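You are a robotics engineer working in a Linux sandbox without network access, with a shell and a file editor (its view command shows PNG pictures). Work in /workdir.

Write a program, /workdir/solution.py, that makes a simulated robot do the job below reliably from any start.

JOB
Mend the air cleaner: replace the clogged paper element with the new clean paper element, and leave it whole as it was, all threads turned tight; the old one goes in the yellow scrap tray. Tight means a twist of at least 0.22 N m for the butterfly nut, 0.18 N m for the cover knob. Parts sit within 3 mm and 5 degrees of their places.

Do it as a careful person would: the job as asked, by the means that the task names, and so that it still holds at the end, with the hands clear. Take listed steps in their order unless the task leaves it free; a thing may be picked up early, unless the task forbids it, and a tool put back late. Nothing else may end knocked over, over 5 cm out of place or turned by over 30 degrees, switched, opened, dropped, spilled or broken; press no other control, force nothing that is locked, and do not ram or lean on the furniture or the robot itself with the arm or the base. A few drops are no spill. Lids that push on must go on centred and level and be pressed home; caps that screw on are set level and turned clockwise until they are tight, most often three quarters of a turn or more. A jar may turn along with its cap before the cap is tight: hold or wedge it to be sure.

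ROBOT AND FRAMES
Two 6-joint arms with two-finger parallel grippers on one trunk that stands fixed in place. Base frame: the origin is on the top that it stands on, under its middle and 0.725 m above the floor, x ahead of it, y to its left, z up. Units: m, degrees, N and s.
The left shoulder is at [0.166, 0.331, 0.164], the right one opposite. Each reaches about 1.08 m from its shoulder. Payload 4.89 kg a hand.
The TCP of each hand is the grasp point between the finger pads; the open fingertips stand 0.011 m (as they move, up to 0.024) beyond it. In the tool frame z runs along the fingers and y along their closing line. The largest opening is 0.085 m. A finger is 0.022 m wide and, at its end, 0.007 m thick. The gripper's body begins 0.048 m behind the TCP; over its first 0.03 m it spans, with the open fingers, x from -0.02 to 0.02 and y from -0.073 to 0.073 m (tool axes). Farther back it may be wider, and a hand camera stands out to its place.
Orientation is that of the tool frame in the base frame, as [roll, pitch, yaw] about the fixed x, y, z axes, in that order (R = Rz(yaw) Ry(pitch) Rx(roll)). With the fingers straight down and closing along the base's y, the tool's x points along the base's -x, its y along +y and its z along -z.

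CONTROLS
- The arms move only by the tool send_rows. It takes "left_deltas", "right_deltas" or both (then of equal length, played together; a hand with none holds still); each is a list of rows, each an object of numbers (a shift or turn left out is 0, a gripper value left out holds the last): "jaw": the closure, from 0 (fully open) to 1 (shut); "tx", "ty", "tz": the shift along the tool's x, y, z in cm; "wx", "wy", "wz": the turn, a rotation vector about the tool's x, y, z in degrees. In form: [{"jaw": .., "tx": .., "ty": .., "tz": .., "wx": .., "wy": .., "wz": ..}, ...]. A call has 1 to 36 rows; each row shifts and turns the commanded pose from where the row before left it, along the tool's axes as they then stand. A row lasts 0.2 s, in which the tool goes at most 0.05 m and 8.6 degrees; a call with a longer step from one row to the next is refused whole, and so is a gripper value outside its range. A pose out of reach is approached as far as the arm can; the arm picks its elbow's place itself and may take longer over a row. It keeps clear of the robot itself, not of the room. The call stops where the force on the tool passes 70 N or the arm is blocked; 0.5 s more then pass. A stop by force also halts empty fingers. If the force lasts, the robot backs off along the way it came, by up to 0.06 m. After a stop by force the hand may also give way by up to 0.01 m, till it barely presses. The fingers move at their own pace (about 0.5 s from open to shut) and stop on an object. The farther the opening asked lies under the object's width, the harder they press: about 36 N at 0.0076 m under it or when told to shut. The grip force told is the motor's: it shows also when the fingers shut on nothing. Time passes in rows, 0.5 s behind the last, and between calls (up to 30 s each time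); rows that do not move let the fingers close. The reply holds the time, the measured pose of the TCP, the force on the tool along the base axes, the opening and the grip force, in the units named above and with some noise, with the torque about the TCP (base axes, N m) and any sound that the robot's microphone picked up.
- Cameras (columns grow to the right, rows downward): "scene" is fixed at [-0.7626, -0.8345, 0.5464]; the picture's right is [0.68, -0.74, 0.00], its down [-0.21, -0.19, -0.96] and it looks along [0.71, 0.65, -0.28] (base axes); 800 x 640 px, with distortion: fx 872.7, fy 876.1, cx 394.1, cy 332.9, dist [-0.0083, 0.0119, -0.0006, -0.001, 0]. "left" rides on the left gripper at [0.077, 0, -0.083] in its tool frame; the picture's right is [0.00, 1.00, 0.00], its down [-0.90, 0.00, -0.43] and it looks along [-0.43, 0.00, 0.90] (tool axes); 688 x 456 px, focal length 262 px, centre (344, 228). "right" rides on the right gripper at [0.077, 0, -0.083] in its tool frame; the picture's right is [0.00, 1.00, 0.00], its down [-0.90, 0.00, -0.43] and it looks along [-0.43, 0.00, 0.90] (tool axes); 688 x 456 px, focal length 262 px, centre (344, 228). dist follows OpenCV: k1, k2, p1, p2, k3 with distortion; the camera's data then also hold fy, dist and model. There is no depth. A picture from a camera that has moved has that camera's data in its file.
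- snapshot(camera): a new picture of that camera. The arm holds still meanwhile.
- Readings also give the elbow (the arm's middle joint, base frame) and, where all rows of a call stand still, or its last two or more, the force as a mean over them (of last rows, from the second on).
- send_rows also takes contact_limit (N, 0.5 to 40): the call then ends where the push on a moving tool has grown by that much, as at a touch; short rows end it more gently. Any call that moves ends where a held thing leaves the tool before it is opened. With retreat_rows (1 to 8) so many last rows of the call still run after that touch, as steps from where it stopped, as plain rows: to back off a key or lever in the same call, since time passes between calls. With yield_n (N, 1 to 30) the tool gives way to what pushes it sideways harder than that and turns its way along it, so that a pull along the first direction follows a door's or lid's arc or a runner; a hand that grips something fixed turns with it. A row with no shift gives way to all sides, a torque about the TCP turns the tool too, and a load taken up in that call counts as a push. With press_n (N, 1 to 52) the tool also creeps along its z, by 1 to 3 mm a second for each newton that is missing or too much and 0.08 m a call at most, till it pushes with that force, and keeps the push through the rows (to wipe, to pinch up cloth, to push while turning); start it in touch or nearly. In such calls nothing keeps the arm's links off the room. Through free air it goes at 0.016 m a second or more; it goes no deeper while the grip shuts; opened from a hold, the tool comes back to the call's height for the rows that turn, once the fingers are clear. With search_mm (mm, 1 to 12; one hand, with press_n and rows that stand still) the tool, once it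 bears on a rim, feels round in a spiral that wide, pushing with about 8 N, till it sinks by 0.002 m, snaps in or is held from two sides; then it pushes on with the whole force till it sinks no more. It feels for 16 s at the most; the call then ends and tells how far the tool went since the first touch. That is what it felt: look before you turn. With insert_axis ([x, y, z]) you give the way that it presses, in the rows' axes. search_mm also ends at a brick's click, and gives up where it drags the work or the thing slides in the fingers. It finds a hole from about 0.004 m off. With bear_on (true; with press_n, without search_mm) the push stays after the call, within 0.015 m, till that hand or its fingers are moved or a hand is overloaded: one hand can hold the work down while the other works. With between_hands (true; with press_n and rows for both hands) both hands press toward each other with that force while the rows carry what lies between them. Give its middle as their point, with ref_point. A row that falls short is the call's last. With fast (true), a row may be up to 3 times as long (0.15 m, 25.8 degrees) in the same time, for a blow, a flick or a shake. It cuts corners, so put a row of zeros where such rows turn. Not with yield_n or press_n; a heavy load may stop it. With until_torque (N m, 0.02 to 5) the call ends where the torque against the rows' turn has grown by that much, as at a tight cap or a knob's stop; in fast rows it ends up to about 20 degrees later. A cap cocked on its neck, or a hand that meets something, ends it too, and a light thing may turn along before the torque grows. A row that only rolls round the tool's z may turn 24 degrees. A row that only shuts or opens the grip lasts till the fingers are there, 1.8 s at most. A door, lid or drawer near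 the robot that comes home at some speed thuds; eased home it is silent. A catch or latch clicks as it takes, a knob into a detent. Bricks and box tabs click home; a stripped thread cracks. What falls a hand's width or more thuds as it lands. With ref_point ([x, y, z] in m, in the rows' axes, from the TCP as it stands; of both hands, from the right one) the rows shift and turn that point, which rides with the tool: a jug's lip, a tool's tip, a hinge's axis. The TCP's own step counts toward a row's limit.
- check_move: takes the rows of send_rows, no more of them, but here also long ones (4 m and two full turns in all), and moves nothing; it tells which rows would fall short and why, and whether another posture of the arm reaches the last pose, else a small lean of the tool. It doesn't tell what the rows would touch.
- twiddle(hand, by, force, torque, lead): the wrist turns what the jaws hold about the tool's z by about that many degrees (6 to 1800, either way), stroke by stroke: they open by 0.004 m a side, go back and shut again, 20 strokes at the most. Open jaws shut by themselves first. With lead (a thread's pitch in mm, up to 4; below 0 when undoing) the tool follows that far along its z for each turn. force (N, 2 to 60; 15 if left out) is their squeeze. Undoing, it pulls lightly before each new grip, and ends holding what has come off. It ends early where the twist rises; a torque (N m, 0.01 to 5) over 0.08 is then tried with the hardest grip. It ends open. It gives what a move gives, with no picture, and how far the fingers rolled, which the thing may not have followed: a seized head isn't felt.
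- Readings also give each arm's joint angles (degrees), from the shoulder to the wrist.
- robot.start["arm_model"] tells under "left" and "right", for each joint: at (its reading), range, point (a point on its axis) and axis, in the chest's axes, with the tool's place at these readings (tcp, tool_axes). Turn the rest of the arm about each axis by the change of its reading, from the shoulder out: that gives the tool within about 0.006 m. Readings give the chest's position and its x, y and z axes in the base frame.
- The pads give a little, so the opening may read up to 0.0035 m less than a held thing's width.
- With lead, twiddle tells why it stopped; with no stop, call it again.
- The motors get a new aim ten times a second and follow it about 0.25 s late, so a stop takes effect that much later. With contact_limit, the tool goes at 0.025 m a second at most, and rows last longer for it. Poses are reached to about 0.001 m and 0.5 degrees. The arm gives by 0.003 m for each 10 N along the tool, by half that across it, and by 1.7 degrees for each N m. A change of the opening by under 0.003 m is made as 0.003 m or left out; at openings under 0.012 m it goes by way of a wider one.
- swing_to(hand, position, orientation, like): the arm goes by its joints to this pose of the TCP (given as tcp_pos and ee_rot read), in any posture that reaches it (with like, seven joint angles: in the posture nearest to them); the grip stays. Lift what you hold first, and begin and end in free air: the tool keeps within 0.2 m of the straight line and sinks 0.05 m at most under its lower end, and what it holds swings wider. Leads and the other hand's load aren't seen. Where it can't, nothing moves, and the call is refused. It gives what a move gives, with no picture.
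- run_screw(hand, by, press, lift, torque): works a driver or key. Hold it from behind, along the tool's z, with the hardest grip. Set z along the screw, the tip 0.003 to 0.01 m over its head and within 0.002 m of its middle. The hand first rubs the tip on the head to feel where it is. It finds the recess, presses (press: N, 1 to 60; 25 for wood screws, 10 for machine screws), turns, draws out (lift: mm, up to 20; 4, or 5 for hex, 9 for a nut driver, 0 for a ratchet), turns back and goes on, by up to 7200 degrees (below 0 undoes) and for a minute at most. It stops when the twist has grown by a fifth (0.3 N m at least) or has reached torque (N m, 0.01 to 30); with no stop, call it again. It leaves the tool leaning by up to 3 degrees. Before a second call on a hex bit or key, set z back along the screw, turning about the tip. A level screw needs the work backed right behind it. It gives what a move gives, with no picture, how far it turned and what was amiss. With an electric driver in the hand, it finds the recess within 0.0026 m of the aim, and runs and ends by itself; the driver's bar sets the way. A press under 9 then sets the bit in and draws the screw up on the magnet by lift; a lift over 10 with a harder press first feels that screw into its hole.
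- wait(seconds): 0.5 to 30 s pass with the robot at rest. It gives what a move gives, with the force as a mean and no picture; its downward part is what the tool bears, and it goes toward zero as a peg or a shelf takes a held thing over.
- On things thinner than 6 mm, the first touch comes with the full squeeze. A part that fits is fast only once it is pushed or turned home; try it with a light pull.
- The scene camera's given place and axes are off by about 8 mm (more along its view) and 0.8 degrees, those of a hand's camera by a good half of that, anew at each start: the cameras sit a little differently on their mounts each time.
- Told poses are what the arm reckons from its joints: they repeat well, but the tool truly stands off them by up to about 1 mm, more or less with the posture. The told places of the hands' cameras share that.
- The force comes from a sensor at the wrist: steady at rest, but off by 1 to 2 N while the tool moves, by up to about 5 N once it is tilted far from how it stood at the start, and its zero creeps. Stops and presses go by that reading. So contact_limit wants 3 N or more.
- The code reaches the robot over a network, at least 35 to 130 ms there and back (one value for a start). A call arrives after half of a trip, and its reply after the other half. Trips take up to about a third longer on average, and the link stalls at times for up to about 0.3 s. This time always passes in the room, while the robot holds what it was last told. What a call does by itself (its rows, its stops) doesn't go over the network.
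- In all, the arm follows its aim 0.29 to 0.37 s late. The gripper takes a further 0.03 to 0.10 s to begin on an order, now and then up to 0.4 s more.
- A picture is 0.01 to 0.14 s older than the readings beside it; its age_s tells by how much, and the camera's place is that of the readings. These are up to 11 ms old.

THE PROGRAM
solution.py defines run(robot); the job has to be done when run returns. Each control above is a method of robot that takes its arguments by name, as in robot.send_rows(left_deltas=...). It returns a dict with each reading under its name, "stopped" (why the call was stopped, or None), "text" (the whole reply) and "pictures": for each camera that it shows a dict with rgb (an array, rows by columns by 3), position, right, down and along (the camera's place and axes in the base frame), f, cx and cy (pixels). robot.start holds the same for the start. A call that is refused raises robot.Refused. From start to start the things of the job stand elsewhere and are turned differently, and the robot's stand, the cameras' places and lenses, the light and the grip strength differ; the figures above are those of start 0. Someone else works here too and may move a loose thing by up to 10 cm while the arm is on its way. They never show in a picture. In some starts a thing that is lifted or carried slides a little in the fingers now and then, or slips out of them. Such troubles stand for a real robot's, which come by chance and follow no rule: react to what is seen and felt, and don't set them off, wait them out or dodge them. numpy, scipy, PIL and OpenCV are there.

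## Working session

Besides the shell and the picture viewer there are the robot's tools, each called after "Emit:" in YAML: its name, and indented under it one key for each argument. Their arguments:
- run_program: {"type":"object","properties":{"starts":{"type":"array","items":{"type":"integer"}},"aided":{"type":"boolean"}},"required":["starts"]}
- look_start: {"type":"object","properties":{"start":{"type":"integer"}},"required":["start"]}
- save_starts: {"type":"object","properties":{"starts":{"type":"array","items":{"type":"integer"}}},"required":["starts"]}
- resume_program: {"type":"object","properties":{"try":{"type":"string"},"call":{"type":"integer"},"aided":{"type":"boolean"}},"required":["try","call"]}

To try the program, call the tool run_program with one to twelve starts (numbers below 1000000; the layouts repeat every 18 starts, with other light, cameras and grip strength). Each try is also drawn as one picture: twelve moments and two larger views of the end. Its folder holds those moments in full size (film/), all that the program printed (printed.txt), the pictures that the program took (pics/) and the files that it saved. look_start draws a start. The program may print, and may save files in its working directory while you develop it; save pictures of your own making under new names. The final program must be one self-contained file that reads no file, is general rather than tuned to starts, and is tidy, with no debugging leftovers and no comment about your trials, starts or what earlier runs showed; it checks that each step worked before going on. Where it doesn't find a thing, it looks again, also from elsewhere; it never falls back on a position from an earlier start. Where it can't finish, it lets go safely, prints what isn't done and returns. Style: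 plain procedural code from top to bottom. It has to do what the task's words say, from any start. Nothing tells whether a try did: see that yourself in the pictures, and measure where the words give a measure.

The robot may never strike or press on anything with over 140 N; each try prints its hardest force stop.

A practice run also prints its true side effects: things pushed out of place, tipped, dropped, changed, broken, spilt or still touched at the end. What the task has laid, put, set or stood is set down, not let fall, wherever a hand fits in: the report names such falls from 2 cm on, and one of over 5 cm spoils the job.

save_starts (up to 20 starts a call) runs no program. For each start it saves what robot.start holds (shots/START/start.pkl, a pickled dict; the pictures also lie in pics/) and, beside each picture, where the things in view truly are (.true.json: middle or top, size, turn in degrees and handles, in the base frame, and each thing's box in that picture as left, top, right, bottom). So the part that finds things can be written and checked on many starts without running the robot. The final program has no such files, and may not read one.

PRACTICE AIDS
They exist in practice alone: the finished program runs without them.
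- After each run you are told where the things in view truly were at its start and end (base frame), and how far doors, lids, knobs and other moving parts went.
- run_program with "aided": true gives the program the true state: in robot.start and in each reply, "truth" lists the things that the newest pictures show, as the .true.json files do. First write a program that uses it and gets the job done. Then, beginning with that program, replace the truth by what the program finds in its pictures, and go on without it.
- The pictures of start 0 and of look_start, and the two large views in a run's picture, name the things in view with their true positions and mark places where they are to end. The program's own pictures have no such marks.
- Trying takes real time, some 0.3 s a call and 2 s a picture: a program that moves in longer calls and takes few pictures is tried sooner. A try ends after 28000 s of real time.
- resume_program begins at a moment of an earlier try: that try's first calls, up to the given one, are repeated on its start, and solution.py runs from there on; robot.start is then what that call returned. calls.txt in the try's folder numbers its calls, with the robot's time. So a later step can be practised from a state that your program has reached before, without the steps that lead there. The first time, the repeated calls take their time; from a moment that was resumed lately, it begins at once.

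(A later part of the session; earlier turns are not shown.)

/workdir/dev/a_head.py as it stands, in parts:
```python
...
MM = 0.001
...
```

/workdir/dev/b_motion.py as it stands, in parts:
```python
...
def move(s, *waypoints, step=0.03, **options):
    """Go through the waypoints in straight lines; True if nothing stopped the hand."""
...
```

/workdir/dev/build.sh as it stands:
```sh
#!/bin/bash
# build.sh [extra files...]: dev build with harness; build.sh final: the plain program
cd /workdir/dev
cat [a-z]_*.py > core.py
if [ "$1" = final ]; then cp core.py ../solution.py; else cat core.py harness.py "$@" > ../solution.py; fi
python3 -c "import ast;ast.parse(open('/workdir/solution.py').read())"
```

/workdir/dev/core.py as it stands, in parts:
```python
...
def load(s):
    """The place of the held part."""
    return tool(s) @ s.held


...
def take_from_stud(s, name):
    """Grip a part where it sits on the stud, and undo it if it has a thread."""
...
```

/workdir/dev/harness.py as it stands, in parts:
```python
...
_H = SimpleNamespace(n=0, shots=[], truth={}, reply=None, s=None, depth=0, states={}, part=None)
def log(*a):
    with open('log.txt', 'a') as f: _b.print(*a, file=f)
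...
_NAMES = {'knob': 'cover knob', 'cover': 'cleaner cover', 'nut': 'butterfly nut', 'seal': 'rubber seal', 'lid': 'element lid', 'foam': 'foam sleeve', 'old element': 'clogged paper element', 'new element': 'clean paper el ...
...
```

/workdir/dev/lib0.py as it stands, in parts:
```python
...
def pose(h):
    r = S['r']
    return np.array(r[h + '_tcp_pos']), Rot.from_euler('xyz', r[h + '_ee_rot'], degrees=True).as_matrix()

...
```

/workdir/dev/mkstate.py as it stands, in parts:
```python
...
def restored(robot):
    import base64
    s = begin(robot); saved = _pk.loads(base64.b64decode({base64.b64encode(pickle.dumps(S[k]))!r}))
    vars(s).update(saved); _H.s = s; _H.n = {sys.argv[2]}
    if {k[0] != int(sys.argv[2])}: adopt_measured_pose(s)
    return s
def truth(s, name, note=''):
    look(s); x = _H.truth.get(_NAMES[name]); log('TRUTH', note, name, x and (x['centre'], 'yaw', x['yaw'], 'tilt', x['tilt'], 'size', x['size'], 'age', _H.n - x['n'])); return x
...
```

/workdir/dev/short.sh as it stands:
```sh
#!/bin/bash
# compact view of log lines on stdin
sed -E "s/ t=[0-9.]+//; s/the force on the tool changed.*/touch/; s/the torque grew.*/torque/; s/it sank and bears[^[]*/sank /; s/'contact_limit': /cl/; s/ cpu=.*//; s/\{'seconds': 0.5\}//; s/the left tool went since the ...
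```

```bash
cd /workdir/dev; cat seg.sh ev.sh sh2.sh rep.py t2.py off.py; ls /workdir; ls /workdir/tries | tail -20; ./seg.sh 022_5 596 625 220
```

```text
#!/bin/bash
# seg.sh TRY FROM TO: log lines of these calls
awk -v a=$2 -v b=$3 '{n=$1; gsub(/[^0-9]/,"",n); if (n+0>=a && n+0<=b) print}' /workdir/runs/$1/log.txt | /workdir/dev/sh2.sh 400 | sed -E 's/ Tz=[-0-9.]+//; s/ send / /; s/ age=0//' | cut -c1-${4:-135}
#!/bin/bash
# ev.sh NNN [lines]: recovery events of a run
cd /workdir/dev; date
for f in ../runs/$1_*/log.txt; do echo $f; grep -E '!!|\] search|\] rescue|MOVED|Error' $f | grep -v 'no longer in' | ./sh2.sh 125 | sed -E "s/Trouble\('(.*)'\)/\1/; s/ age=0//; s/ yaw=[-0-9.]+//g; s/INJECTED/INJ/" | head -${2:-12}; done
#!/bin/bash
./short.sh | sed -E "s/; the commanded.*//; s/c=\[[^]]*\] //; s/, 'insert_axis[^}]*//; s/'until_torque': /ut/; s/(0\.[0-9]{4})[0-9]+/\1/g; s/\b0\././g; s/, / /g" | cut -c1-${1:-150}
"""rep.py NNN: what is unusual in the logs of a run."""
import sys, glob, re
for f in sorted(glob.glob(f'/workdir/runs/{sys.argv[1]}_*/log.txt'), key=lambda f: int(re.search(r'start(\d+)', f)[1])):
    out = []; last = ''
    for l in open(f):
        l = re.sub(r' +', ' ', re.sub(r' cpu=.*', '', l.strip()))
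        if '>>' in l: last = l
        if '!!' in l or 'MOVED' in l or 'Error' in l: out.append(l[:150])
        elif l.startswith('.'):
            m = re.search(r"""\[['"].*""", l)
            if m and 'since the first touch' not in m[0]: out.append(l.split()[0] + ' ' + m[0][:130])
        elif m := re.search(r'err=\[([^]]*)\] true tilt=(\d+).*age=0', l):
            e = [abs(float(x)) for x in m[1].split()]
            if ('check_hold' in l or 'find' in l or 'search' in l or 'sits_at' in l) and (max(e[:2]) > 2.2 or e[2] > 2.8 or int(m[2]) > 3): out.append(re.sub(r'c=\[[^]]*\] | yaw=-?\d+| age=0', '', l)[:150])
    print(f.split('/')[3], 'last:', last)
    for o in out[:int(sys.argv[2]) if len(sys.argv) > 2 else 8]: print('   ', o)
"""Dry run of parking and access in all layouts."""
from off import *
from multiprocessing import Pool
import json
def layout(k):
    T = {}
    for f in glob.glob(f'/workdir/shots/{k}/pics/*.true.json'):
        for x in json.load(open(f))['things']: T[x['name']] = x
    for r in glob.glob(f'/workdir/runs/01[248]_start{k}/shots.pkl'):
        for sh in pickle.load(open(r, 'rb'))[:8]:
            for x in sh['truth']: T.setdefault(x['name'], x)
    return T
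def go(k):
    T = layout(k); st = pickle.load(open(f'/workdir/shots/{k}/start.pkl', 'rb'))
    if not all(n in T for n in ('cleaner cover', 'clean paper element', 'air cleaner leaflet')): return f'{k} lacks truth {list(T)}'
    s = begin(SimpleNamespace(start=st, check_move=lambda **k: {'text': 'every row is in reach'}))
    base = np.array([.06, -.42, .164]); R = turned("Z", -165); side = R[:, 1]; elbow = base - .096 * R[:, 0] + .414 * UP
    s.fixtures["right arm"] = [rod(*ends, 0.095) for ends in ((base * [1, 1, 0], base), (base, base + 0.14 * side), (base + 0.14 * side, elbow + 0.13 * side), (elbow + 0.13 * side, elbow), (elbow, base + 0.8 * UP))]
    s.stud = np.r_[T['cleaner cover']['centre'][:2], 0]; tr = T.get('air scrap') or T.get('yellow scrap tray') or dict(top=[.17,-.27,0], yaw=0); m = (tr.get('top') or tr['centre'])[:2]
    s.tray = frame([*m, .004], turned('Z', tr['yaw'])); s.fixtures['tray'] = [box([*m, .015], TRAY / 2, s.tray[:3, :3])]
    L = T['air cleaner leaflet']; ax = turned('Z', L['yaw'] + 90); c = np.array(L['centre']) @ ax
    spot_leaflet(s, np.array([ax @ [c[0] - LEAFLET.depth / 2 + LEAFLET.slope * z, c[1] + y, z] for z in np.arange(.02, .25, .02) for y in np.linspace(-.185, .185, 20)]))
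    s.places = {n: frame(s.stud + p.seat * UP) for n, p in PARTS.items()}; s.places['new element'] = frame([*T['clean paper element']['centre'][:2], 0])
    pm = s.stud + [0, .046, 0]; s.fixtures["base plate"] = [box(pm, [.05, .102, .006]), box(pm, [.03, .102, .05])]
    s.fixtures["stud"] = drum(frame(s.stud), 0.05, 0.032) + [rod(s.stud, s.stud + (STUD_TOP - 0.004) * UP, 0.004)]
    def mv(s, *w, **k): s.hi = sum(np.linalg.norm(a[:2]-b[:2]) for a,b in zip(w,w[1:]) if a[2]>w[-1][2]+.08); s.pose = np.array(w[-1]); s.top = max(p[2] for p in w); return True
    core.move = mv; core.check_hold = lambda s: 1; core.note_moves = lambda s, v: []; s.reply = dict(s.reply); out = f'{k}:'
    try:
        for n in ('knob', 'cover', 'nut', 'seal', 'lid', 'foam', 'old element'):
            g = grip_pose(n, s.places[n][:3, 3], stroke_end(s, 1) if n in TIGHT else easy_heading(s, s.stud)); s.holding, s.held = n, np.linalg.inv(hand_frame(g)) @ s.places[n]
            s.pose = raised(g, .173 - PARTS[n].seat); s.reply['left_opening'] = PARTS[n].width; t = time.process_time()
            f = hover(s, [s.tray[:3, 3]], -.005) if n == 'old element' else hover(s, free_spots(s, n), .012)
            s.places[n] = frame(f * [1, 1, 0]); out += f' {n[:2]}({f[0]*100:.0f},{f[1]*100:.0f})h{s.hi*100:.0f}' + (f'{time.process_time() - t:.0f}s' if time.process_time() - t > 4 else '')
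        out += ' room'
        for n in ('new element', 'foam', 'lid', 'seal', 'nut', 'cover', 'knob'):
            s.holding = None; f = s.places[n][:3, 3]; s.reply['left_opening'] = wide_for(s, n)
            P = by_room(s, n, [grip_pose(n, f, easy_heading(s, f) + a) for a in range(-135, 136, 15)]); travel(s, *[raised(p, HOVER) for p in P])
            g = raised(s.pose, -HOVER); out += f' {clearance(s, [g], wide_for(s, n), obstacles(s, n)) * 1000:.0f}'
            s.holding, s.held = n, np.linalg.inv(hand_frame(g)) @ s.places[n]; s.pose = raised(g, .025); s.reply['left_opening'] = PARTS[n].width
            travel(s, standing_pose(s, s.stud + .173 * UP, stroke_end(s, 1) if n in TIGHT else easy_heading(s, s.stud))); s.places[n] = frame(s.stud + PARTS[n].seat * UP)
    except Trouble as e: out += f' !! {n} {e}'
    return out
if __name__ == '__main__':
    for o in Pool(2).map(go, range(18)): print(o)
"""Offline helpers: rebuild views from a try's shots.pkl."""
import sys, pickle, glob, time; sys.path.insert(0, '/workdir/dev')
from core import *
import core
np.set_printoptions(precision=4, suppress=True, linewidth=200)
NAMES = {'knob': 'cover knob', 'cover': 'cleaner cover', 'nut': 'butterfly nut', 'seal': 'rubber seal', 'lid': 'element lid', 'foam': 'foam sleeve', 'old element': 'clogged paper element', 'new element': 'clean paper element'}
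def shots(run):
    return pickle.load(open(f'/workdir/runs/{run}/shots.pkl', 'rb'))
def view_of(sh):
    p = dict(sh['pic']); p['rgb'] = cv2.imdecode(p['rgb'], 1)
    s = SimpleNamespace(**pickle.loads(pickle.dumps(sh['state']))); s.reply = sh['reply']
    s.robot = SimpleNamespace(snapshot=lambda camera: {'pictures': {'left': p}})
    return s, look(s)
def true_of(sh, name):
    return next((x for x in sh['truth'] if x['name'] == NAMES[name]), None)
def draw(view, items, crop=None, zoom=3):
    im = cv2.resize(np.uint8(np.clip(view.rgb, 0, 1) ** 0.7 * 255), None, fx=zoom, fy=zoom, interpolation=cv2.INTER_CUBIC)
    for (name, place), col in zip(items, [(255, 255, 0), (0, 255, 255), (255, 0, 255)] * 9):
        for p in visible_edges(view, name, place)[1]: cv2.circle(im, tuple(int(round(v)) for v in (p + .5) * zoom - .5), 1, col, -1)
    if crop is not None:
        c = (project(view, items[0][1][:3, 3]) * zoom).astype(int); im = cv2.getRectSubPix(im, (crop, crop), tuple(map(float, c)))
    return im
def sheet(ims, cols):
    ims = ims + [ims[0] * 0] * (-len(ims) % cols)
    cv2.imwrite('/tmp/m.png', np.vstack([np.hstack(ims[i:i + cols]) for i in range(0, len(ims), cols)])[..., ::-1])
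dev
pics
runs
shots
solution.py
start0ls: cannot access '/workdir/tries': No such file or directory
awk: fatal: cannot open file `/workdir/runs/022_5/log.txt' for reading: No such file or directory
```

```bash
cd /workdir/dev; ls ../runs | tail -20; ./seg.sh 022_start5 596 625 220; sed -n 604,616p ../runs/022_start5/calls.txt | cut -c1-250; ls ../runs/022_start5
```

```text
019_start0
019_start13
019_start2
019_start7
020_start1
020_start12
020_start14
020_start4
021_start10
021_start11
021_start15
021_start3
021_start5
021_start8
022_start10
022_start11
022_start15
022_start3
022_start5
022_start8
 .596 {cl6} p=[.0204 .1204 .0692] y=109.1 F=[-1.0 -.3 .3] o=.0851 g=.1 
 .597 jaw .0650 p=[.0204 .1203 .0694] y=109.0 F=[-.8 -.4 .5] o=.0707 g=22.2 
 .598 {cl20} p=[.02 .121 .2119] y=109.0 F=[-1.1 -.4 -.3] o=.0707 g=22.0 
[599] check_hold foam -> .7613 tilt=.0 yaw=0 err=[.1 .2 .5] true tilt=0 yaw=-90.0 held=[-22.6 .1 32.3]
 .601 p=[.24 -.3198 .0669] y=153.7 F=[-1.1 -.4 .6] o=.0703 g=20.5 
[602] check_hold foam -> .6034 tilt=.2 yaw=45 err=[-1. 1.4 .5] true tilt=0 yaw=-42.0 held=[-22.6 .1 32.3]
 .603 p=[.2399 -.3197 .0669] y=153.7 F=[-1.2 -.8 .4] o=.0703 g=21.4 
 .604 {cl5} p=[.2396 -.3199 .0398] y=153.8 F=[-1.5 -.2 2.8] o=.0703 g=21.0 
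 .605 jaw .0850 p=[.2397 -.3197 .0387] y=153.7 F=[-.8 -.5 .3] o=.0851 g=.0 
 .606 p=[.2397 -.3198 .0987] y=153.7 F=[-.7 -.7 -.5] o=.0851 g=.1 
[607] find foam -> tilt=.0 yaw=45 err=[1.4 .2 . ] true tilt=0 yaw=-42.0
[607] take_off foam -> tilt=.0 yaw=45 err=[1.4 .2 . ] true tilt=0 yaw=-42.0
[607] >> take_off old element
 .608 jaw .0820 p=[.2397 -.3198 .0987] y=153.7 F=[-.7 -.6 -.9] o=.0825 g=.1 
[608] !! sits_at old element: Trouble('there is no clear way for the hand')
 .609 p=[.2398 -.3185 .2223] y=153.7 F=[-.9 -.7 -.6] o=.0825 g=.0 ['left hand out of reach approached as far as the arm can: row 9 (row 9: joint 3 at its end (1 is at the shoulder); short by .008 m and .0 degrees)']
 .611 p=[.0194 .123 .2207] y=108.8 F=[.0 -.8 -.1] o=.0825 g=.0 
 .614 p=[.0181 .1199 .2201] y=179.1 F=[-.3 -.3 -.4] o=.0825 g=.1 
 .617 p=[.0216 .1216 .2205] y=38.9 F=[-.1 -.3 .1] o=.0825 g=.0 
 .620 p=[.0254 .1227 .1596] y=18.8 F=[-.2 -.4 .3] o=.0825 g=.0 
 .623 p=[.0188 .1249 .1594] y=109.0 F=[-.2 -.4 -.2] o=.0825 g=.1 
604 1009.2 s send_rows
605 1010.8 s send_rows
606 1012.7 s send_rows
607 1012.8 s snapshot
608 1014.0 s send_rows
609 1019.8 s send_rows
610 1020.0 s check_move
611 1024.7 s send_rows
612 1024.8 s snapshot
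613 1025.3 s check_move
614 1028.3 s send_rows
615 1028.3 s snapshot
616 1029.1 s check_move
calls.txt
film
film.png
log.txt
pics
printed.txt
shots.pkl
solution.py
states.pkl
```

```bash
cd /workdir/dev; ./ev.sh 022 40 | awk '/start15/,/start3/' | cut -c1-150; cat ../runs/022_start15/printed.txt | tail -5
```

```text
../runs/022_start15/log.txt
[303] !! INJ slip of lid at [.0986 .0291 .2013]
[323] search lid -> .8044 tilt=.5 err=[-.8 -.1 -.9] true tilt=0
[335] !! INJ slip of lid at [.1031 .0728 .1032]
[355] search lid -> .7996 tilt=.4 err=[-1.2 -.4 -.6] true tilt=0
[480] search lid -> .7498 tilt=.6 err=[-.8 .1 -.8] true tilt=0
[492] !! INJ slip of lid at [.108 .121 .1048]
[512] search lid -> .7542 tilt=.8 err=[-1. .3 -.4] true tilt=0
[543] !! INJ slip of seal at [.1087 .1409 .198]
[563] search seal -> .6579 tilt=89.7 err=[-1.7 -.5 .7] true tilt=90
[569] !! rescue seal: the fingers met something on their way to the seal
[588] search seal -> .6572 tilt=90.0 err=[-1.6 -.8 .4] true tilt=90
[594] !! rescue seal: the fingers met something on their way to the seal
[613] search seal -> .657 tilt=89.8 err=[-1.6 -.6 .9] true tilt=90
[619] MOVED air cleaner leaflet [.388 .288 .133] yaw -92.0 (call 618) -> [.393 .287 .133] yaw -91.0 tilt 0
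[619] !! rescue seal: the fingers met something on their way to the seal
[647] search seal -> .6699 tilt=89.5 err=[-1.5 -.7 .3] true tilt=90
[653] !! rescue seal: the fingers met something on their way to the seal
[690] search seal -> .6571 tilt=90.0 err=[-1.5 -.6 .7] true tilt=90
[696] MOVED cover knob [.183 .138 .01] yaw 172.0 (call 695) -> [.187 .135 .01] yaw 170.0 tilt 0
[726] search seal -> .8014 tilt=2.1 err=[-1.2 .3 -.3] true tilt=0
[726] rescue seal -> tilt=2.1 err=[-1.2 .3 -.3] true tilt=0
[747] !! put_on seal: the seal is not on its seat
[820] search seal -> .5984 tilt=7.5 err=[-.6 .1 -.4] true tilt=16
[842] !! put_on seal: the seal is not on its seat
[870] search seal -> .655 tilt=97.9 err=[ -2.8 83.4 -99.9] true tilt=16
[871] !! rescue seal: there is no clear way for the hand
[917] search seal -> .7023 tilt=94.5 err=[ 47.5 53.4 -99.9] true tilt=16
[918] !! rescue seal: there is no clear way for the hand
[955] search seal -> .5995 tilt=7.4 err=[-.5 .2 -.4] true tilt=16
[977] !! put_on seal: the seal is not on its seat
../runs/022_start3/log.txt
Trouble: there is no clear way for the hand
Trouble: there is no clear way for the hand
Trouble: the seal is not on its seat
Stopped: gave up on the seal.
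Not done: put on the seal, put on the nut, put on the cover, put on the knob
```

```bash
cd /workdir/dev; ./seg.sh 022_start15 563 570 170; echo; ./seg.sh 022_start15 690 748 170;  echo; ./seg.sh 022_start15 820 843 170
```

```text
[563] search seal -> .6579 tilt=89.7 yaw=-141 err=[-1.7 -.5 .7] true tilt=90 yaw=39.0
[563] >> put_on seal
 .564 jaw .0430 p=[.1852 .1704 .0942] y=-125.6 F=[.0 .7 .5] o=.0433 g=.2 
 .566 p=[.1848 .1651 .0886] y=128.9 F=[-.3 .5 1.4] o=.0433 g=.0 
[567] find seal -> tilt=89.7 yaw=-143 err=[-1.3 -1. .7] true tilt=90 yaw=39.0
 .568 p=[.1847 .1651 .0886] y=127.3 F=[-.2 .8 1.3] o=.0433 g=.2 
 .569 {cl6} p=[.1844 .1645 .0412] y=127.3 F=[-.1 .7 1.1] o=.0433 g=.0 STOP touch
[569] !! rescue seal: Trouble('the fingers met something on their way to the seal')
 .570 p=[.1844 .1645 .2602] y=127.3 F=[-.5 .3 .7] o=.0433 g=.0 

[690] search seal -> .6571 tilt=90.0 yaw=-141 err=[-1.5 -.6 .7] true tilt=90 yaw=39.0
[690] >> put_on seal
 .691 jaw .0430 p=[.1847 .171 .0942] y=-125.4 F=[.4 .4 .5] o=.0433 g=.0 
 .693 p=[.1869 .1623 .0885] y=129.5 F=[-1.0 .8 2.0] o=.0433 g=.0 
[694] find seal -> tilt=90.0 yaw=-141 err=[-1.1 -1. .7] true tilt=90 yaw=39.0
 .695 p=[.1869 .1624 .0885] y=129.5 F=[-1.0 .7 2.0] o=.0433 g=.2 
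[696] MOVED cover knob [.183 .138 .01] yaw 172.0 (call 695) -> [.187 .135 .01] yaw 170.0 tilt 0
 .696 {cl6} p=[.1871 .1625 .0282] y=129.5 F=[-1.0 .7 2.2] o=.0433 g=.0 
 .697 jaw .0170 p=[.1871 .1624 .0283] y=129.5 F=[-.8 1.2 2.5] o=.0207 g=10.5 
 .698 {cl40} p=[.1873 .1625 .0552] y=129.5 F=[-.6 .8 1.3] o=.0207 g=11.0 
[699] check_hold seal -> .7826 tilt=90.0 yaw=-141 err=[.1 .1 .6] true tilt=90 yaw=39.0 held=[-8.1 -.3 14.6]
 .701 p=[.1801 .0664 .0509] y=91.2 F=[-1.3 .7 2.2] o=.0207 g=10.9 
[702] check_hold seal -> .8438 tilt=60.3 yaw=-179 err=[-.5 . .6] true tilt=60 yaw=39.0 held=[-8.1 -.3 14.6]
 .703 p=[.1801 .0665 .0509] y=91.3 F=[-1.4 .8 2.2] o=.0207 g=10.3 
 .704 {cl5} p=[.1804 .0663 .0235] y=91.3 F=[-1.3 .9 3.1] o=.0207 g=11.0 STOP touch
 .705 jaw .0520 p=[.1804 .0663 .0235] y=91.3 F=[-1.7 .6 2.6] o=.0522 g=.1 
 .706 p=[.1802 .0665 .0837] y=91.3 F=[-1.3 .6 2.1] o=.0522 g=.1 
[707] find seal -> tilt=.0 yaw=-179 err=[-1. .1 -.5] true tilt=0 yaw=54.0
 .708 p=[.1806 .066 .2604] y=91.3 F=[-1.3 .4 2.2] o=.0522 g=.1 
 .710 p=[.1785 .0707 .1771] y=130.2 F=[.1 .7 1.2] o=.0522 g=.1 
 .713 p=[.1784 .0684 .177] y=-159.8 F=[.2 .9 .6] o=.0522 g=.1 
 .716 p=[.1809 .0702 .1769] y=60.2 F=[.5 .3 .5] o=.0522 g=.1 
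 .719 p=[.176 .0665 .0881] y=39.8 F=[.2 .2 .6] o=.0522 g=.1 
 .722 p=[.1825 .0651 .0879] y=129.9 F=[.4 .7 .4] o=.0522 g=.1 
 .725 p=[.1834 .0717 .0883] y=-139.9 F=[.3 .5 .4] o=.0522 g=.0 
[726] search seal -> .8014 tilt=2.1 yaw=-0 err=[-1.2 .3 -.3] true tilt=0 yaw=54.0
[726] rescue seal -> tilt=2.1 yaw=-0 err=[-1.2 .3 -.3] true tilt=0 yaw=54.0
 .727 jaw .0520 p=[.1834 .0716 .0883] y=-140.0 F=[.3 .4 .6] o=.0522 g=.1 
 .729 p=[.1804 .069 .0859] y=130.2 F=[.5 .9 .7] o=.0522 g=.0 
[730] find seal -> tilt=.0 yaw=-0 err=[-1.4 .2 -.3] true tilt=0 yaw=54.0
 .731 p=[.1791 .0692 .0859] y=130.2 F=[1.0 .9 .5] o=.0522 g=.0 
 .732 {cl6} p=[.1791 .0692 .0258] y=130.2 F=[.6 1.1 .4] o=.0522 g=.1 
 .733 jaw .0170 p=[.1792 .0692 .0258] y=130.2 F=[.3 .8 .8] o=.0204 g=9.2 
 .734 {cl40} p=[.1791 .0691 .0536] y=130.2 F=[.6 .6 .2] o=.0204 g=8.4 
[735] check_hold seal -> .5273 tilt=.1 yaw=-0 err=[-.5 .2 -.5] true tilt=0 yaw=54.0 held=[-.1 .4 25.6]
 .737 p=[.0188 .1696 .1987] y=112.9 F=[.7 .6 .3] o=.0204 g=8.4 
[738] check_hold seal -> .5375 tilt=.2 yaw=-17 err=[ .3 .5 -.4] true tilt=0 yaw=37.0 held=[-.1 .4 25.6]
 .739 p=[.0189 .1695 .1784] y=112.9 F=[.4 .6 1.0] o=.0204 g=8.4 
 .740 {cl8} p=[.0194 .1694 .1686] y=112.9 F=[1.7 -1.0 -3.1] o=.0207 g=9.5 STOP touch
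 .741 jaw .0000 p=[.0194 .1694 .1686] y=112.9 F=[.7 .0 -5.5] o=.0211 g=29.7 
 .742 {cl35} p=[.0206 .1679 .1155] y=112.9 F=[2.6 4.1 29.8] o=.0207 g=28.6 
[742] lower_onto_stud seal -> tilt=.8 yaw=-17 err=[ 1.2 -1.4 -16.6] true tilt=16 yaw=37.0 held=[-.1 .4 25.6]
 .743 jaw .0520 p=[.0206 .168 .1155] y=112.8 F=[.4 .6 .6] o=.0522 g=.0 
 .744 p=[.019 .1695 .1662] y=112.8 F=[.4 .3 -.1] o=.0522 g=.0 
 .746 p=[.0193 .1695 .1956] y=112.8 F=[.5 .5 .3] o=.0522 g=.1 
[747] sits_at seal -> .0155 tilt=.0 yaw=-0 err=[-.7 .7 . ] true tilt=16 yaw=37.0
[747] !! put_on seal: Trouble('the seal is not on its seat')
 .748 p=[.0194 .1698 .2604] y=112.8 F=[.4 .4 .1] o=.0522 g=.1 

[820] search seal -> .5984 tilt=7.5 yaw=0 err=[-.6 .1 -.4] true tilt=16 yaw=37.0
[820] >> put_on seal
 .821 jaw .0520 p=[.152 .2939 .2673] y=-179.7 F=[-.8 2.0 1.3] o=.0522 g=.1 
 .823 p=[.0195 .1698 .195] y=113.0 F=[.3 .7 .7] o=.0522 g=.0 
[824] sits_at seal -> .0157 tilt=.0 yaw=-0 err=[-.7 .8 .2] true tilt=16 yaw=37.0
 .826 p=[.0188 .1703 .1671] y=113.0 F=[.5 .5 .7] o=.0522 g=.2 
 .827 {cl6} p=[.0199 .1701 .1325] y=113.0 F=[.3 .4 .6] o=.0522 g=.0 
 .828 jaw .0000 p=[.0197 .17 .1328] y=113.0 F=[-.6 .0 1.8] o=.0211 g=29.6 
 .829 {cl40} p=[.0195 .1705 .1988] y=113.0 F=[.4 .4 .4] o=.0211 g=30.3 
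[830] check_hold seal -> .4307 tilt=.1 yaw=-0 err=[-.7 1.6 1.2] true tilt=14 yaw=37.0 held=[ .1 -.1 26.1]
 .832 p=[.0203 .1698 .1994] y=113.0 F=[.4 .4 .3] o=.0211 g=30.1 
[833] check_hold seal -> .3662 tilt=.1 yaw=-0 err=[-.9 .9 .8] true tilt=14 yaw=37.0 held=[ .1 -.1 26.1]
 .834 p=[.0196 .1704 .1792] y=113.0 F=[.5 .7 .8] o=.0211 g=29.8 
 .835 {cl8} p=[.0199 .1701 .17] y=113.0 F=[.6 .8 1.5] o=.0211 g=29.4 STOP touch
 .836 jaw .0000 p=[.0199 .1701 .17] y=113.0 F=[.7 .7 .8] o=.0211 g=29.8 
 .837 {cl35} p=[.0206 .1683 .1145] y=112.9 F=[.2 -.5 28.2] o=.0207 g=30.1 
[837] lower_onto_stud seal -> tilt=.4 yaw=-0 err=[ .5 -.8 -17.1] true tilt=16 yaw=37.0 held=[ .1 -.1 26.1]
 .838 jaw .0520 p=[.0206 .1683 .1146] y=112.9 F=[.5 .6 .8] o=.0522 g=.0 
 .839 p=[.0195 .1703 .165] y=112.9 F=[.5 .5 .7] o=.0522 g=.1 
 .841 p=[.0201 .1696 .1951] y=112.9 F=[.5 .5 .3] o=.0522 g=.1 
[842] sits_at seal -> .018 tilt=.0 yaw=-0 err=[-.8 .9 2.5] true tilt=16 yaw=37.0
[842] !! put_on seal: Trouble('the seal is not on its seat')
 .843 p=[.0195 .1706 .2601] y=112.9 F=[.7 .3 .1] o=.0522 g=.0 
```

```bash
cd /workdir/dev; for f in ../runs/0{19,20,21,22}_*/log.txt; do echo $f; grep -B4 'lower_onto_stud seal' $f | head -5 | grep -v jaw | ./sh2.sh 140 | sed -E 's/ Tz=[-0-9.]+//; s/ send / /; s/ age=0//; s/ y=[-0-9.]+//'; done | grep -B1 -v log.txt | grep -v '^--'
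```

```text
../runs/019_start0/log.txt
 .456 p=[.0199 .1199 .179] F=[1.3 -.2 .5] o=.0204 g=12.7 
 .457 {cl8} p=[.0201 .1199 .1695] F=[1.0 -.5 -1.3] o=.0204 g=13.4 STOP touch
 .459 {cl35} p=[.0202 .1196 .1163] F=[1.5 .1 1.5] o=.0219 g=35.5 STOP touch
[459] lower_onto_stud seal -> tilt=.1 yaw=75 err=[ .3 -.9 -1.3] true tilt=0 yaw=-15.0 held=[-.5 -.1 26.1]
../runs/019_start13/log.txt
 .415 p=[.02 .1704 .179] F=[.3 -.1 1.4] o=.0199 g=15.1 
 .416 {cl8} p=[.0201 .1698 .17] F=[1.1 -1.0 -1.2] o=.0199 g=15.7 STOP touch
 .418 {cl35} p=[.0205 .1689 .1145] F=[.9 .8 3.7] o=.0215 g=36.3 STOP touch
[418] lower_onto_stud seal -> tilt=.4 yaw=25 err=[ .3 -1.1 -4.1] true tilt=7 yaw=-56.0 held=[ .2 -.1 26.1]
../runs/019_start2/log.txt
 .448 p=[.0693 .1204 .1786] F=[-1.0 .3 -.9] o=.0204 g=11.7 
 .449 {cl8} p=[.0699 .12 .1699] F=[-.6 -.5 -2.2] o=.0204 g=11.5 STOP touch
 .451 {cl35} p=[.07 .1199 .1139] F=[-.7 .2 -.4] o=.0216 g=32.3 STOP touch
[451] lower_onto_stud seal -> tilt=.1 yaw=5 err=[ .1 -.5 -2.3] true tilt=0 yaw=-83.0 held=[-.3 -.1 25.7]
../runs/019_start7/log.txt
 .436 p=[.0208 .1199 .1792] F=[.2 -.4 .5] o=.0205 g=11.9 
 .437 {cl8} p=[.0201 .1194 .167] F=[-.9 -1.1 6.2] o=.0213 g=14.1 
 .439 {cl35} p=[.0199 .1195 .1142] F=[.3 .7 4.3] o=.0213 g=26.6 STOP touch
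[439] lower_onto_stud seal -> tilt=.3 yaw=0 err=[-.2 -.8 -2.3] true tilt=0 yaw=-87.0 held=[-.2 -.2 26. ]
../runs/020_start12/log.txt
 .416 p=[.021 .1187 .1785] F=[-.4 -.2 -.1] o=.0201 g=13.1 
 .417 {cl8} p=[.0209 .1188 .1687] F=[-.5 -.1 -2.9] o=.0201 g=13.3 STOP touch
 .419 {cl35} p=[.0207 .1185 .1149] F=[-1.0 .9 3.6] o=.0211 g=31.8 STOP touch
[419] lower_onto_stud seal -> tilt=.1 yaw=65 err=[ .1 -1.5 -1.1] true tilt=0 yaw=-25.0 held=[ .3 -.6 25.5]
../runs/020_start14/log.txt
 .419 p=[.0208 .1188 .1792] F=[.2 .1 .2] o=.0208 g=12.5 
 .420 {cl8} p=[.0208 .1189 .1648] F=[.2 -.4 .0] o=.0221 g=17.7 
 .422 {cl35} p=[.0209 .118 .1162] F=[-.1 1.0 .8] o=.0221 g=39.8 STOP touch
[422] lower_onto_stud seal -> tilt=.4 yaw=110 err=[ 1.3 -.6 -1.4] true tilt=0 yaw=23.0 held=[-.2 .4 26.1]
../runs/020_start4/log.txt
 .450 p=[.0201 .1187 .1784] F=[-.4 -.8 .0] o=.0203 g=13.6 
 .451 {cl8} p=[.0204 .1187 .168] F=[.6 -1.6 -4.7] o=.0215 g=16.9 STOP touch
 .453 {cl35} p=[.0208 .1181 .1151] F=[-.2 .9 2.6] o=.0218 g=36.7 STOP touch
[453] lower_onto_stud seal -> tilt=.2 yaw=135 err=[ .7 -1.4 -1. ] true tilt=0 yaw=43.0 held=[ .4 .1 25.6]
../runs/021_start11/log.txt
 .590 {cl35} p=[.02 .1197 .1325] F=[.0 1.2 -8.0] o=.0212 g=36.8 STOP touch
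 .591 {'press_n': 8 'search_mm': 3} p=[.0202 .1208 .1249] F=[-.8 .4 -.6] o=.0212 g=36.8 STOP sank [': [.0 .0013 -.0074]']
 .592 {cl35} p=[.02 .1205 .1156] F=[-.3 1.0 1.7] o=.0212 g=37.0 STOP touch
[592] lower_onto_stud seal -> tilt=1.9 yaw=4 err=[ .5 -.4 -.3] true tilt=0 yaw=-86.0 held=[-.4 .3 25.4]
../runs/022_start11/log.txt
 .792 {cl35} p=[.0199 .1203 .1247] F=[.6 -2.2 -8.5] o=.0212 g=38.4 STOP touch
 .793 {'press_n': 8 'search_mm': 3} p=[.0197 .1208 .118] F=[-.9 .6 .7] o=.0212 g=37.8 STOP sank [': [-.0002 .0006 -.0063
 .794 {cl35} p=[.0197 .1203 .1147] F=[-1.2 1.2 4.5] o=.0212 g=38.0 STOP touch
[794] lower_onto_stud seal -> tilt=1.8 yaw=10 err=[-.1 -.4 -1.4] true tilt=0 yaw=-85.0 held=[-.1 -.1 25.6]
../runs/022_start15/log.txt
 .739 p=[.0189 .1695 .1784] F=[.4 .6 1.0] o=.0204 g=8.4 
 .740 {cl8} p=[.0194 .1694 .1686] F=[1.7 -1.0 -3.1] o=.0207 g=9.5 STOP touch
 .742 {cl35} p=[.0206 .1679 .1155] F=[2.6 4.1 29.8] o=.0207 g=28.6 
[742] lower_onto_stud seal -> tilt=.8 yaw=-17 err=[ 1.2 -1.4 -16.6] true tilt=16 yaw=37.0 held=[-.1 .4 25.6]
../runs/022_start5/log.txt
 .751 p=[.0206 .1207 .1794] F=[-.2 -.2 .3] o=.0204 g=13.1 
 .752 {cl8} p=[.0202 .1196 .1679] F=[.2 -.3 .1] o=.0218 g=21.5 STOP touch
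 .754 {cl35} p=[.0204 .1193 .1168] F=[.1 -.8 1.7] o=.0218 g=37.2 STOP touch
[754] lower_onto_stud seal -> tilt=.3 yaw=-92 err=[ .2 -1.2 -.7] true tilt=0 yaw=-107.0 held=[-.3 -.3 26. ]
```

```bash
cd /workdir/dev; cat mkstate.py x1.py; grep '>>' ../runs/022_start15/log.txt | head
```

```text
"""mkstate.py TRY CALL: write state.py with restored(robot), the state saved at or before that call."""
import sys, pickle, base64
S = pickle.load(open(f'/workdir/runs/{sys.argv[1]}/states.pkl', 'rb'))
k = max((k for k in S if k[0] <= int(sys.argv[2])), key=lambda k: k[0]); print(k)
open('/workdir/dev/state.py', 'w').write(f'''
def restored(robot):
    import base64
    s = begin(robot); saved = _pk.loads(base64.b64decode({base64.b64encode(pickle.dumps(S[k]))!r}))
    vars(s).update(saved); _H.s = s; _H.n = {sys.argv[2]}
    if {k[0] != int(sys.argv[2])}: adopt_measured_pose(s)
    return s
def truth(s, name, note=''):
    look(s); x = _H.truth.get(_NAMES[name]); log('TRUTH', note, name, x and (x['centre'], 'yaw', x['yaw'], 'tilt', x['tilt'], 'size', x['size'], 'age', _H.n - x['n'])); return x
''')
def experiment(robot):
    global tighten
    s = restored(robot)
    def tighten(s, name, rest):
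        easy = easy_heading(s, s.stud); truth(s, name, 'first stop heading %.0f' % s.pose[3])
        for thr, way in ((0.1, 1), (0.15, 1), (0.2, -1), (0.25, -1), (0.3, -1), (0.15, 1), (0.22, 1), (0.35, -1), (0.4, -1), (0.22, 1), (0.3, 1), (0.5, -1), (0.3, 1), (0.6, -1), (0.8, -1), (1.0, -1), (1.3, -1), (1.7, -1), (2.2, -1)):
            jaws(s, wide_for(name))
            if s.pose[3] < easy - 90: spin(s, 180)
            jaws(s, 0); h = s.pose[3]
            ok = spin(s, 45 * way if way < 0 else 12, 2, until_torque=thr)
            truth(s, name, 'thr %.2f way %d ran out %d hand turned %.1f heading %.0f' % (thr, way, ok, s.pose[3] - h, s.pose[3]))
        return True
    for name in ('foam', 'lid', 'seal', 'nut', 'cover', 'knob'):
        put_on(s, name)
[26] >> take_off knob
[136] >> take_off cover
[154] >> take_off nut
[272] >> take_off seal
[290] >> take_off lid
[323] >> take_off lid
[355] >> take_off lid
[372] >> take_off foam
[390] >> take_off old element
[409] >> put_on new element
```

```bash
cd /workdir/dev; python3 mkstate.py 022_start15 272; cat > x2.py <<'E'
def experiment(robot):
    s = restored(robot)
    take_from_stud(s, "seal")
    def tell(tag):
        x = _H.truth[_NAMES['seal']]
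        log(f"X {tag} foot={np.round(load(s)[:3,3]*1000,1)} true={np.round(np.array(x['centre'])*1000-[0,0,4.5],1)} tilt={x['tilt']} F={s.reply['left_ft_force']}")
    base = s.pose.copy(); z0 = load(s)[2, 3]
    def at(z, dx=0, dy=0): return base + [dx*MM, dy*MM, z - z0, 0, 0]
    for dx, dy in ((0,0),(.7,0),(-.7,0),(0,.7),(0,-.7),(1.3,0),(0,-1.3),(0,1.3)):
        move(s, at(.128), step=0.005); tell('up')
        move(s, at(.113, dx, dy), step=0.005); tell(f'down {dx} {dy}')
        for z in np.arange(.1095, .098, -.0015):
            move(s, at(z, dx, dy)); tell(f'  {z:.4f}')
            if s.reply['left_ft_force'][2] > 21: break
E
./build.sh state.py x2.py
```

```text
(272, 'take_off', 'seal')
```

Emit:
resume_program:
  try: "022_start15"
  call: 272
  aided: true

```text
start 15: the program ran to its end; ended at 516 s after 88 calls; force stops 0; side effects: air seal is still touched; picture: runs/023_start15/film.png
truly, at the start (base frame, m): clean paper element middle [0.167, 0.057, 0.026], turned -140.0 degrees; cleaner cover middle [0.02, 0.17, 0.081], turned -90.0 degrees; cover knob middle [0.02, 0.17, 0.146], turned -90.0 degrees; air scrap top [0.17, -0.22, 0.004], turned -90.0 degrees; air cleaner leaflet middle [0.388, 0.288, 0.133], turned -92.0 degrees
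truly, at the end (base frame, m): clean paper element middle [0.167, 0.057, 0.026], turned -140.0 degrees; foam sleeve middle [0.02, 0.17, 0.053], turned -90.0 degrees; element lid middle [0.02, 0.17, 0.085], turned -90.0 degrees; rubber seal middle [0.02, 0.17, 0.113], turned -86.0 degrees; cleaner cover middle [0.321, -0.06, 0.055], turned -70.0 degrees; butterfly nut middle [0.24, 0.16, 0.009], turned -12.0 degrees; cover knob middle [0.181, 0.139, 0.01], turned 171.0 degrees; air scrap top [0.17, -0.22, 0.004], turned -90.0 degrees; air cleaner leaflet middle [0.388, 0.288, 0.133], turned -92.0 degrees; yellow scrap tray middle [0.17, -0.22, 0.015], turned -90.0 degrees
```

```bash
cd /workdir/dev; grep '^X' ../runs/023_start15/log.txt | sed -E 's/ +/ /g; s/\[ /[/g' | cut -c3-
```

```text
up foot=[19.5 170.3 127.7] true=[20. 170. 127.5] tilt=1 F=[1.1, -0.8, -15.6]
down 0 0 foot=[19.7 169.5 123.4] true=[20. 169. 123.5] tilt=1 F=[-1.7, 5.9, 14.1]
0.1095 foot=[19.5 169.2 119.2] true=[20. 169. 118.5] tilt=1 F=[-0.2, 5.3, 13.3]
0.1080 foot=[19.7 169.5 118.2] true=[20. 169. 117.5] tilt=1 F=[-0.9, 6.2, 14.3]
0.1065 foot=[19.7 169.6 116.5] true=[20. 169. 116.5] tilt=1 F=[-0.7, 6.4, 14.5]
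0.1050 foot=[19.6 169.2 115.3] true=[20. 169. 114.5] tilt=1 F=[-2.3, 7.8, 14.5]
0.1035 foot=[19.8 169.3 113.9] true=[20. 169. 113.5] tilt=1 F=[-0.7, 5.3, 14.3]
0.1020 foot=[19.7 169.4 111.6] true=[20. 169. 111.5] tilt=0 F=[-1.9, 6.8, 14.5]
0.1005 foot=[20. 169.3 110.4] true=[20. 169. 110.5] tilt=1 F=[-0.5, 5.2, 14.3]
0.0990 foot=[20. 169.3 110.4] true=[20. 169. 110.5] tilt=1 F=[-0.6, 6.0, 17.5]
up foot=[19.4 170.2 126.7] true=[20. 170. 126.5] tilt=0 F=[0.2, -0.7, -15.6]
down 0.7 0 foot=[20.1 169.4 122.8] true=[20. 169. 122.5] tilt=0 F=[-4.8, 5.7, 14.2]
0.1095 foot=[20.1 169.5 119.7] true=[20. 169. 119.5] tilt=0 F=[-3.1, 6.8, 14.4]
0.1080 foot=[20.2 169.2 117.6] true=[21. 169. 117.5] tilt=0 F=[-5.0, 6.4, 14.4]
0.1065 foot=[20.2 169.2 116.5] true=[21. 169. 116.5] tilt=1 F=[-3.6, 7.6, 14.1]
0.1050 foot=[20.1 169.1 115.5] true=[21. 169. 115.5] tilt=0 F=[-5.0, 6.0, 14.5]
0.1035 foot=[20. 169.2 112.7] true=[21. 169. 112.5] tilt=0 F=[-5.2, 5.2, 14.6]
0.1020 foot=[20.2 169.2 111.7] true=[21. 169. 111.5] tilt=1 F=[-2.7, 6.9, 14.7]
0.1005 foot=[20.3 169.2 110.7] true=[21. 169. 110.5] tilt=1 F=[-4.9, 5.7, 15.8]
0.0990 foot=[20.3 169. 110.3] true=[21. 169. 110.5] tilt=3 F=[-2.7, 8.5, 19.7]
up foot=[19.7 170.2 127.4] true=[20. 170. 127.5] tilt=3 F=[0.0, 0.0, -15.1]
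down -0.7 0 foot=[19.7 168.9 122.6] true=[20. 169. 122.5] tilt=3 F=[-0.5, 5.3, 14.5]
0.1095 foot=[19.5 169.2 120. ] true=[20. 169. 119.5] tilt=3 F=[-0.8, 6.0, 14.9]
0.1080 foot=[19.7 169.1 118. ] true=[20. 169. 118.5] tilt=3 F=[-0.8, 6.2, 15.2]
0.1065 foot=[19.8 168.8 116.4] true=[20. 169. 116.5] tilt=3 F=[-0.8, 6.2, 14.7]
0.1050 foot=[19.7 169. 114.3] true=[20. 169. 114.5] tilt=4 F=[-0.5, 5.6, 14.7]
0.1035 foot=[19.7 169.2 113.6] true=[20. 169. 113.5] tilt=4 F=[-0.7, 5.4, 14.7]
0.1020 foot=[19.9 169.2 111.7] true=[20. 169. 111.5] tilt=4 F=[-0.7, 5.5, 14.9]
0.1005 foot=[19.7 169.3 110.7] true=[20. 169. 110.5] tilt=4 F=[-0.6, 5.5, 15.0]
0.0990 foot=[19.9 168.8 110. ] true=[20. 169. 109.5] tilt=4 F=[-1.3, 5.7, 17.9]
up foot=[19.4 170.3 126.5] true=[20. 170. 126.5] tilt=4 F=[0.9, -1.1, -15.9]
down 0 0.7 foot=[19.7 169.4 122.5] true=[20. 170. 122.5] tilt=4 F=[-0.1, 3.5, 14.4]
0.1095 foot=[19.8 169.7 119.2] true=[20. 169. 119.5] tilt=4 F=[-0.4, 5.2, 14.6]
0.1080 foot=[20.1 169.7 117.6] true=[20. 170. 117.5] tilt=4 F=[-2.3, 3.9, 15.0]
0.1065 foot=[20.1 169.8 116.2] true=[20. 170. 116.5] tilt=4 F=[-2.5, 3.5, 14.6]
0.1050 foot=[20.1 169.4 114.4] true=[20. 169. 114.5] tilt=4 F=[-0.6, 4.4, 14.7]
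0.1035 foot=[20. 169.7 113.3] true=[20. 170. 113.5] tilt=4 F=[-2.1, 2.6, 14.6]
0.1020 foot=[19.7 169.4 111.3] true=[20. 169. 111.5] tilt=4 F=[-0.4, 4.1, 14.7]
0.1005 foot=[20.1 169.1 110.1] true=[20. 169. 110.5] tilt=4 F=[-1.8, 2.3, 12.9]
0.0990 foot=[20.2 169. 109.7] true=[20. 169. 109.5] tilt=4 F=[-2.5, 3.0, 15.4]
up foot=[19.6 170.2 126.7] true=[20. 170. 126.5] tilt=4 F=[0.8, -1.5, -15.7]
down 0 -0.7 foot=[19.8 169.4 122.1] true=[20. 169. 122.5] tilt=4 F=[-2.3, 5.7, 14.8]
0.1095 foot=[20.1 169.1 119.3] true=[20. 169. 119.5] tilt=4 F=[-1.8, 6.7, 15.0]
0.1080 foot=[20. 169. 117.4] true=[20. 169. 117.5] tilt=4 F=[-1.1, 5.7, 15.0]
0.1065 foot=[20.2 168.5 115.4] true=[20. 169. 115.5] tilt=4 F=[-0.6, 5.5, 13.9]
0.1050 foot=[19.9 168.5 114.9] true=[20. 169. 114.5] tilt=4 F=[-0.7, 5.4, 14.7]
0.1035 foot=[19.9 168.9 112.8] true=[20. 169. 112.5] tilt=4 F=[-0.7, 5.6, 14.8]
0.1020 foot=[20. 168.8 111.6] true=[20. 169. 111.5] tilt=4 F=[-2.3, 7.2, 14.7]
0.1005 foot=[20.1 168.5 110.1] true=[20. 169. 110.5] tilt=5 F=[-1.8, 7.1, 16.7]
0.0990 foot=[20.1 168.4 109.8] true=[20. 169. 110.5] tilt=6 F=[-0.8, 6.6, 19.4]
up foot=[19.8 170. 126.5] true=[20. 170. 126.5] tilt=6 F=[1.0, -0.6, -15.8]
down 1.3 0 foot=[20.3 169.4 122. ] true=[21. 169. 122.5] tilt=6 F=[-4.0, 4.7, 15.0]
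0.1095 foot=[20.4 169.1 119.1] true=[21. 169. 119.5] tilt=6 F=[-5.1, 5.2, 15.2]
0.1080 foot=[20.4 168.9 117.3] true=[21. 169. 117.5] tilt=6 F=[-5.4, 5.4, 15.1]
0.1065 foot=[20.4 169.3 115.7] true=[21. 169. 115.5] tilt=6 F=[-3.9, 3.7, 15.0]
0.1050 foot=[20.4 169. 113.6] true=[21. 169. 113.5] tilt=6 F=[-4.9, 4.8, 15.2]
0.1035 foot=[20.3 169. 112.8] true=[21. 169. 112.5] tilt=6 F=[-3.5, 2.8, 14.8]
0.1020 foot=[20.5 169.4 110.7] true=[21. 169. 110.5] tilt=6 F=[-4.5, 5.0, 14.9]
0.1005 foot=[20.6 168.9 109.7] true=[21. 169. 109.5] tilt=6 F=[-4.7, 4.5, 14.7]
0.0990 foot=[20.5 168.8 109.6] true=[21. 169. 109.5] tilt=7 F=[-3.5, 4.3, 19.3]
up foot=[19.8 170. 125.8] true=[20. 170. 125.5] tilt=7 F=[0.6, -1.1, -15.9]
down 0 -1.3 foot=[20. 168.6 121.6] true=[20. 169. 121.5] tilt=7 F=[-2.1, 6.8, 15.0]
0.1095 foot=[20.2 168.1 118.6] true=[20. 168. 118.5] tilt=7 F=[-0.7, 5.8, 15.1]
0.1080 foot=[20.1 168.3 116.7] true=[20. 168. 117.5] tilt=7 F=[-0.7, 6.1, 14.8]
0.1065 foot=[20. 168.5 115.3] true=[20. 169. 115.5] tilt=7 F=[-0.7, 5.2, 14.9]
0.1050 foot=[20.2 168.4 114. ] true=[20. 169. 114.5] tilt=7 F=[-0.5, 5.2, 15.1]
0.1035 foot=[20. 168.6 112.3] true=[20. 169. 112.5] tilt=7 F=[-0.3, 5.5, 15.3]
0.1020 foot=[19.9 168.6 110.9] true=[20. 169. 110.5] tilt=7 F=[-0.6, 5.7, 15.2]
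0.1005 foot=[19.9 168.6 109.6] true=[20. 169. 109.5] tilt=7 F=[-0.8, 5.4, 15.7]
0.0990 foot=[19.9 168.6 109.5] true=[20. 169. 109.5] tilt=8 F=[-0.9, 7.1, 19.8]
up foot=[19.7 170.2 125.4] true=[20. 170. 125.5] tilt=8 F=[0.9, -0.9, -16.0]
down 0 1.3 foot=[20. 169.6 121.3] true=[20. 170. 121.5] tilt=7 F=[-2.1, 1.2, 14.8]
0.1095 foot=[19.9 169.7 119. ] true=[20. 170. 119.5] tilt=7 F=[-1.2, 0.2, 14.5]
0.1080 foot=[20.1 169.7 117.1] true=[20. 170. 117.5] tilt=7 F=[-0.7, 0.1, 14.4]
0.1065 foot=[20. 169.8 115.5] true=[20. 170. 115.5] tilt=7 F=[-1.0, -0.2, 14.2]
0.1050 foot=[20.1 169.6 113.9] true=[20. 170. 113.5] tilt=8 F=[-2.3, 1.1, 14.6]
0.1035 foot=[19.8 169.9 111.9] true=[20. 170. 112.5] tilt=7 F=[-1.0, 0.2, 14.6]
0.1020 foot=[20.2 169.6 111. ] true=[20. 170. 111.5] tilt=8 F=[-2.3, 1.8, 14.6]
0.1005 foot=[20. 169.4 109.2] true=[20. 170. 109.5] tilt=7 F=[-0.6, -0.5, 14.0]
0.0990 foot=[20.3 169.4 107.8] true=[20. 170. 108.5] tilt=7 F=[-0.8, 0.5, 14.6]
```

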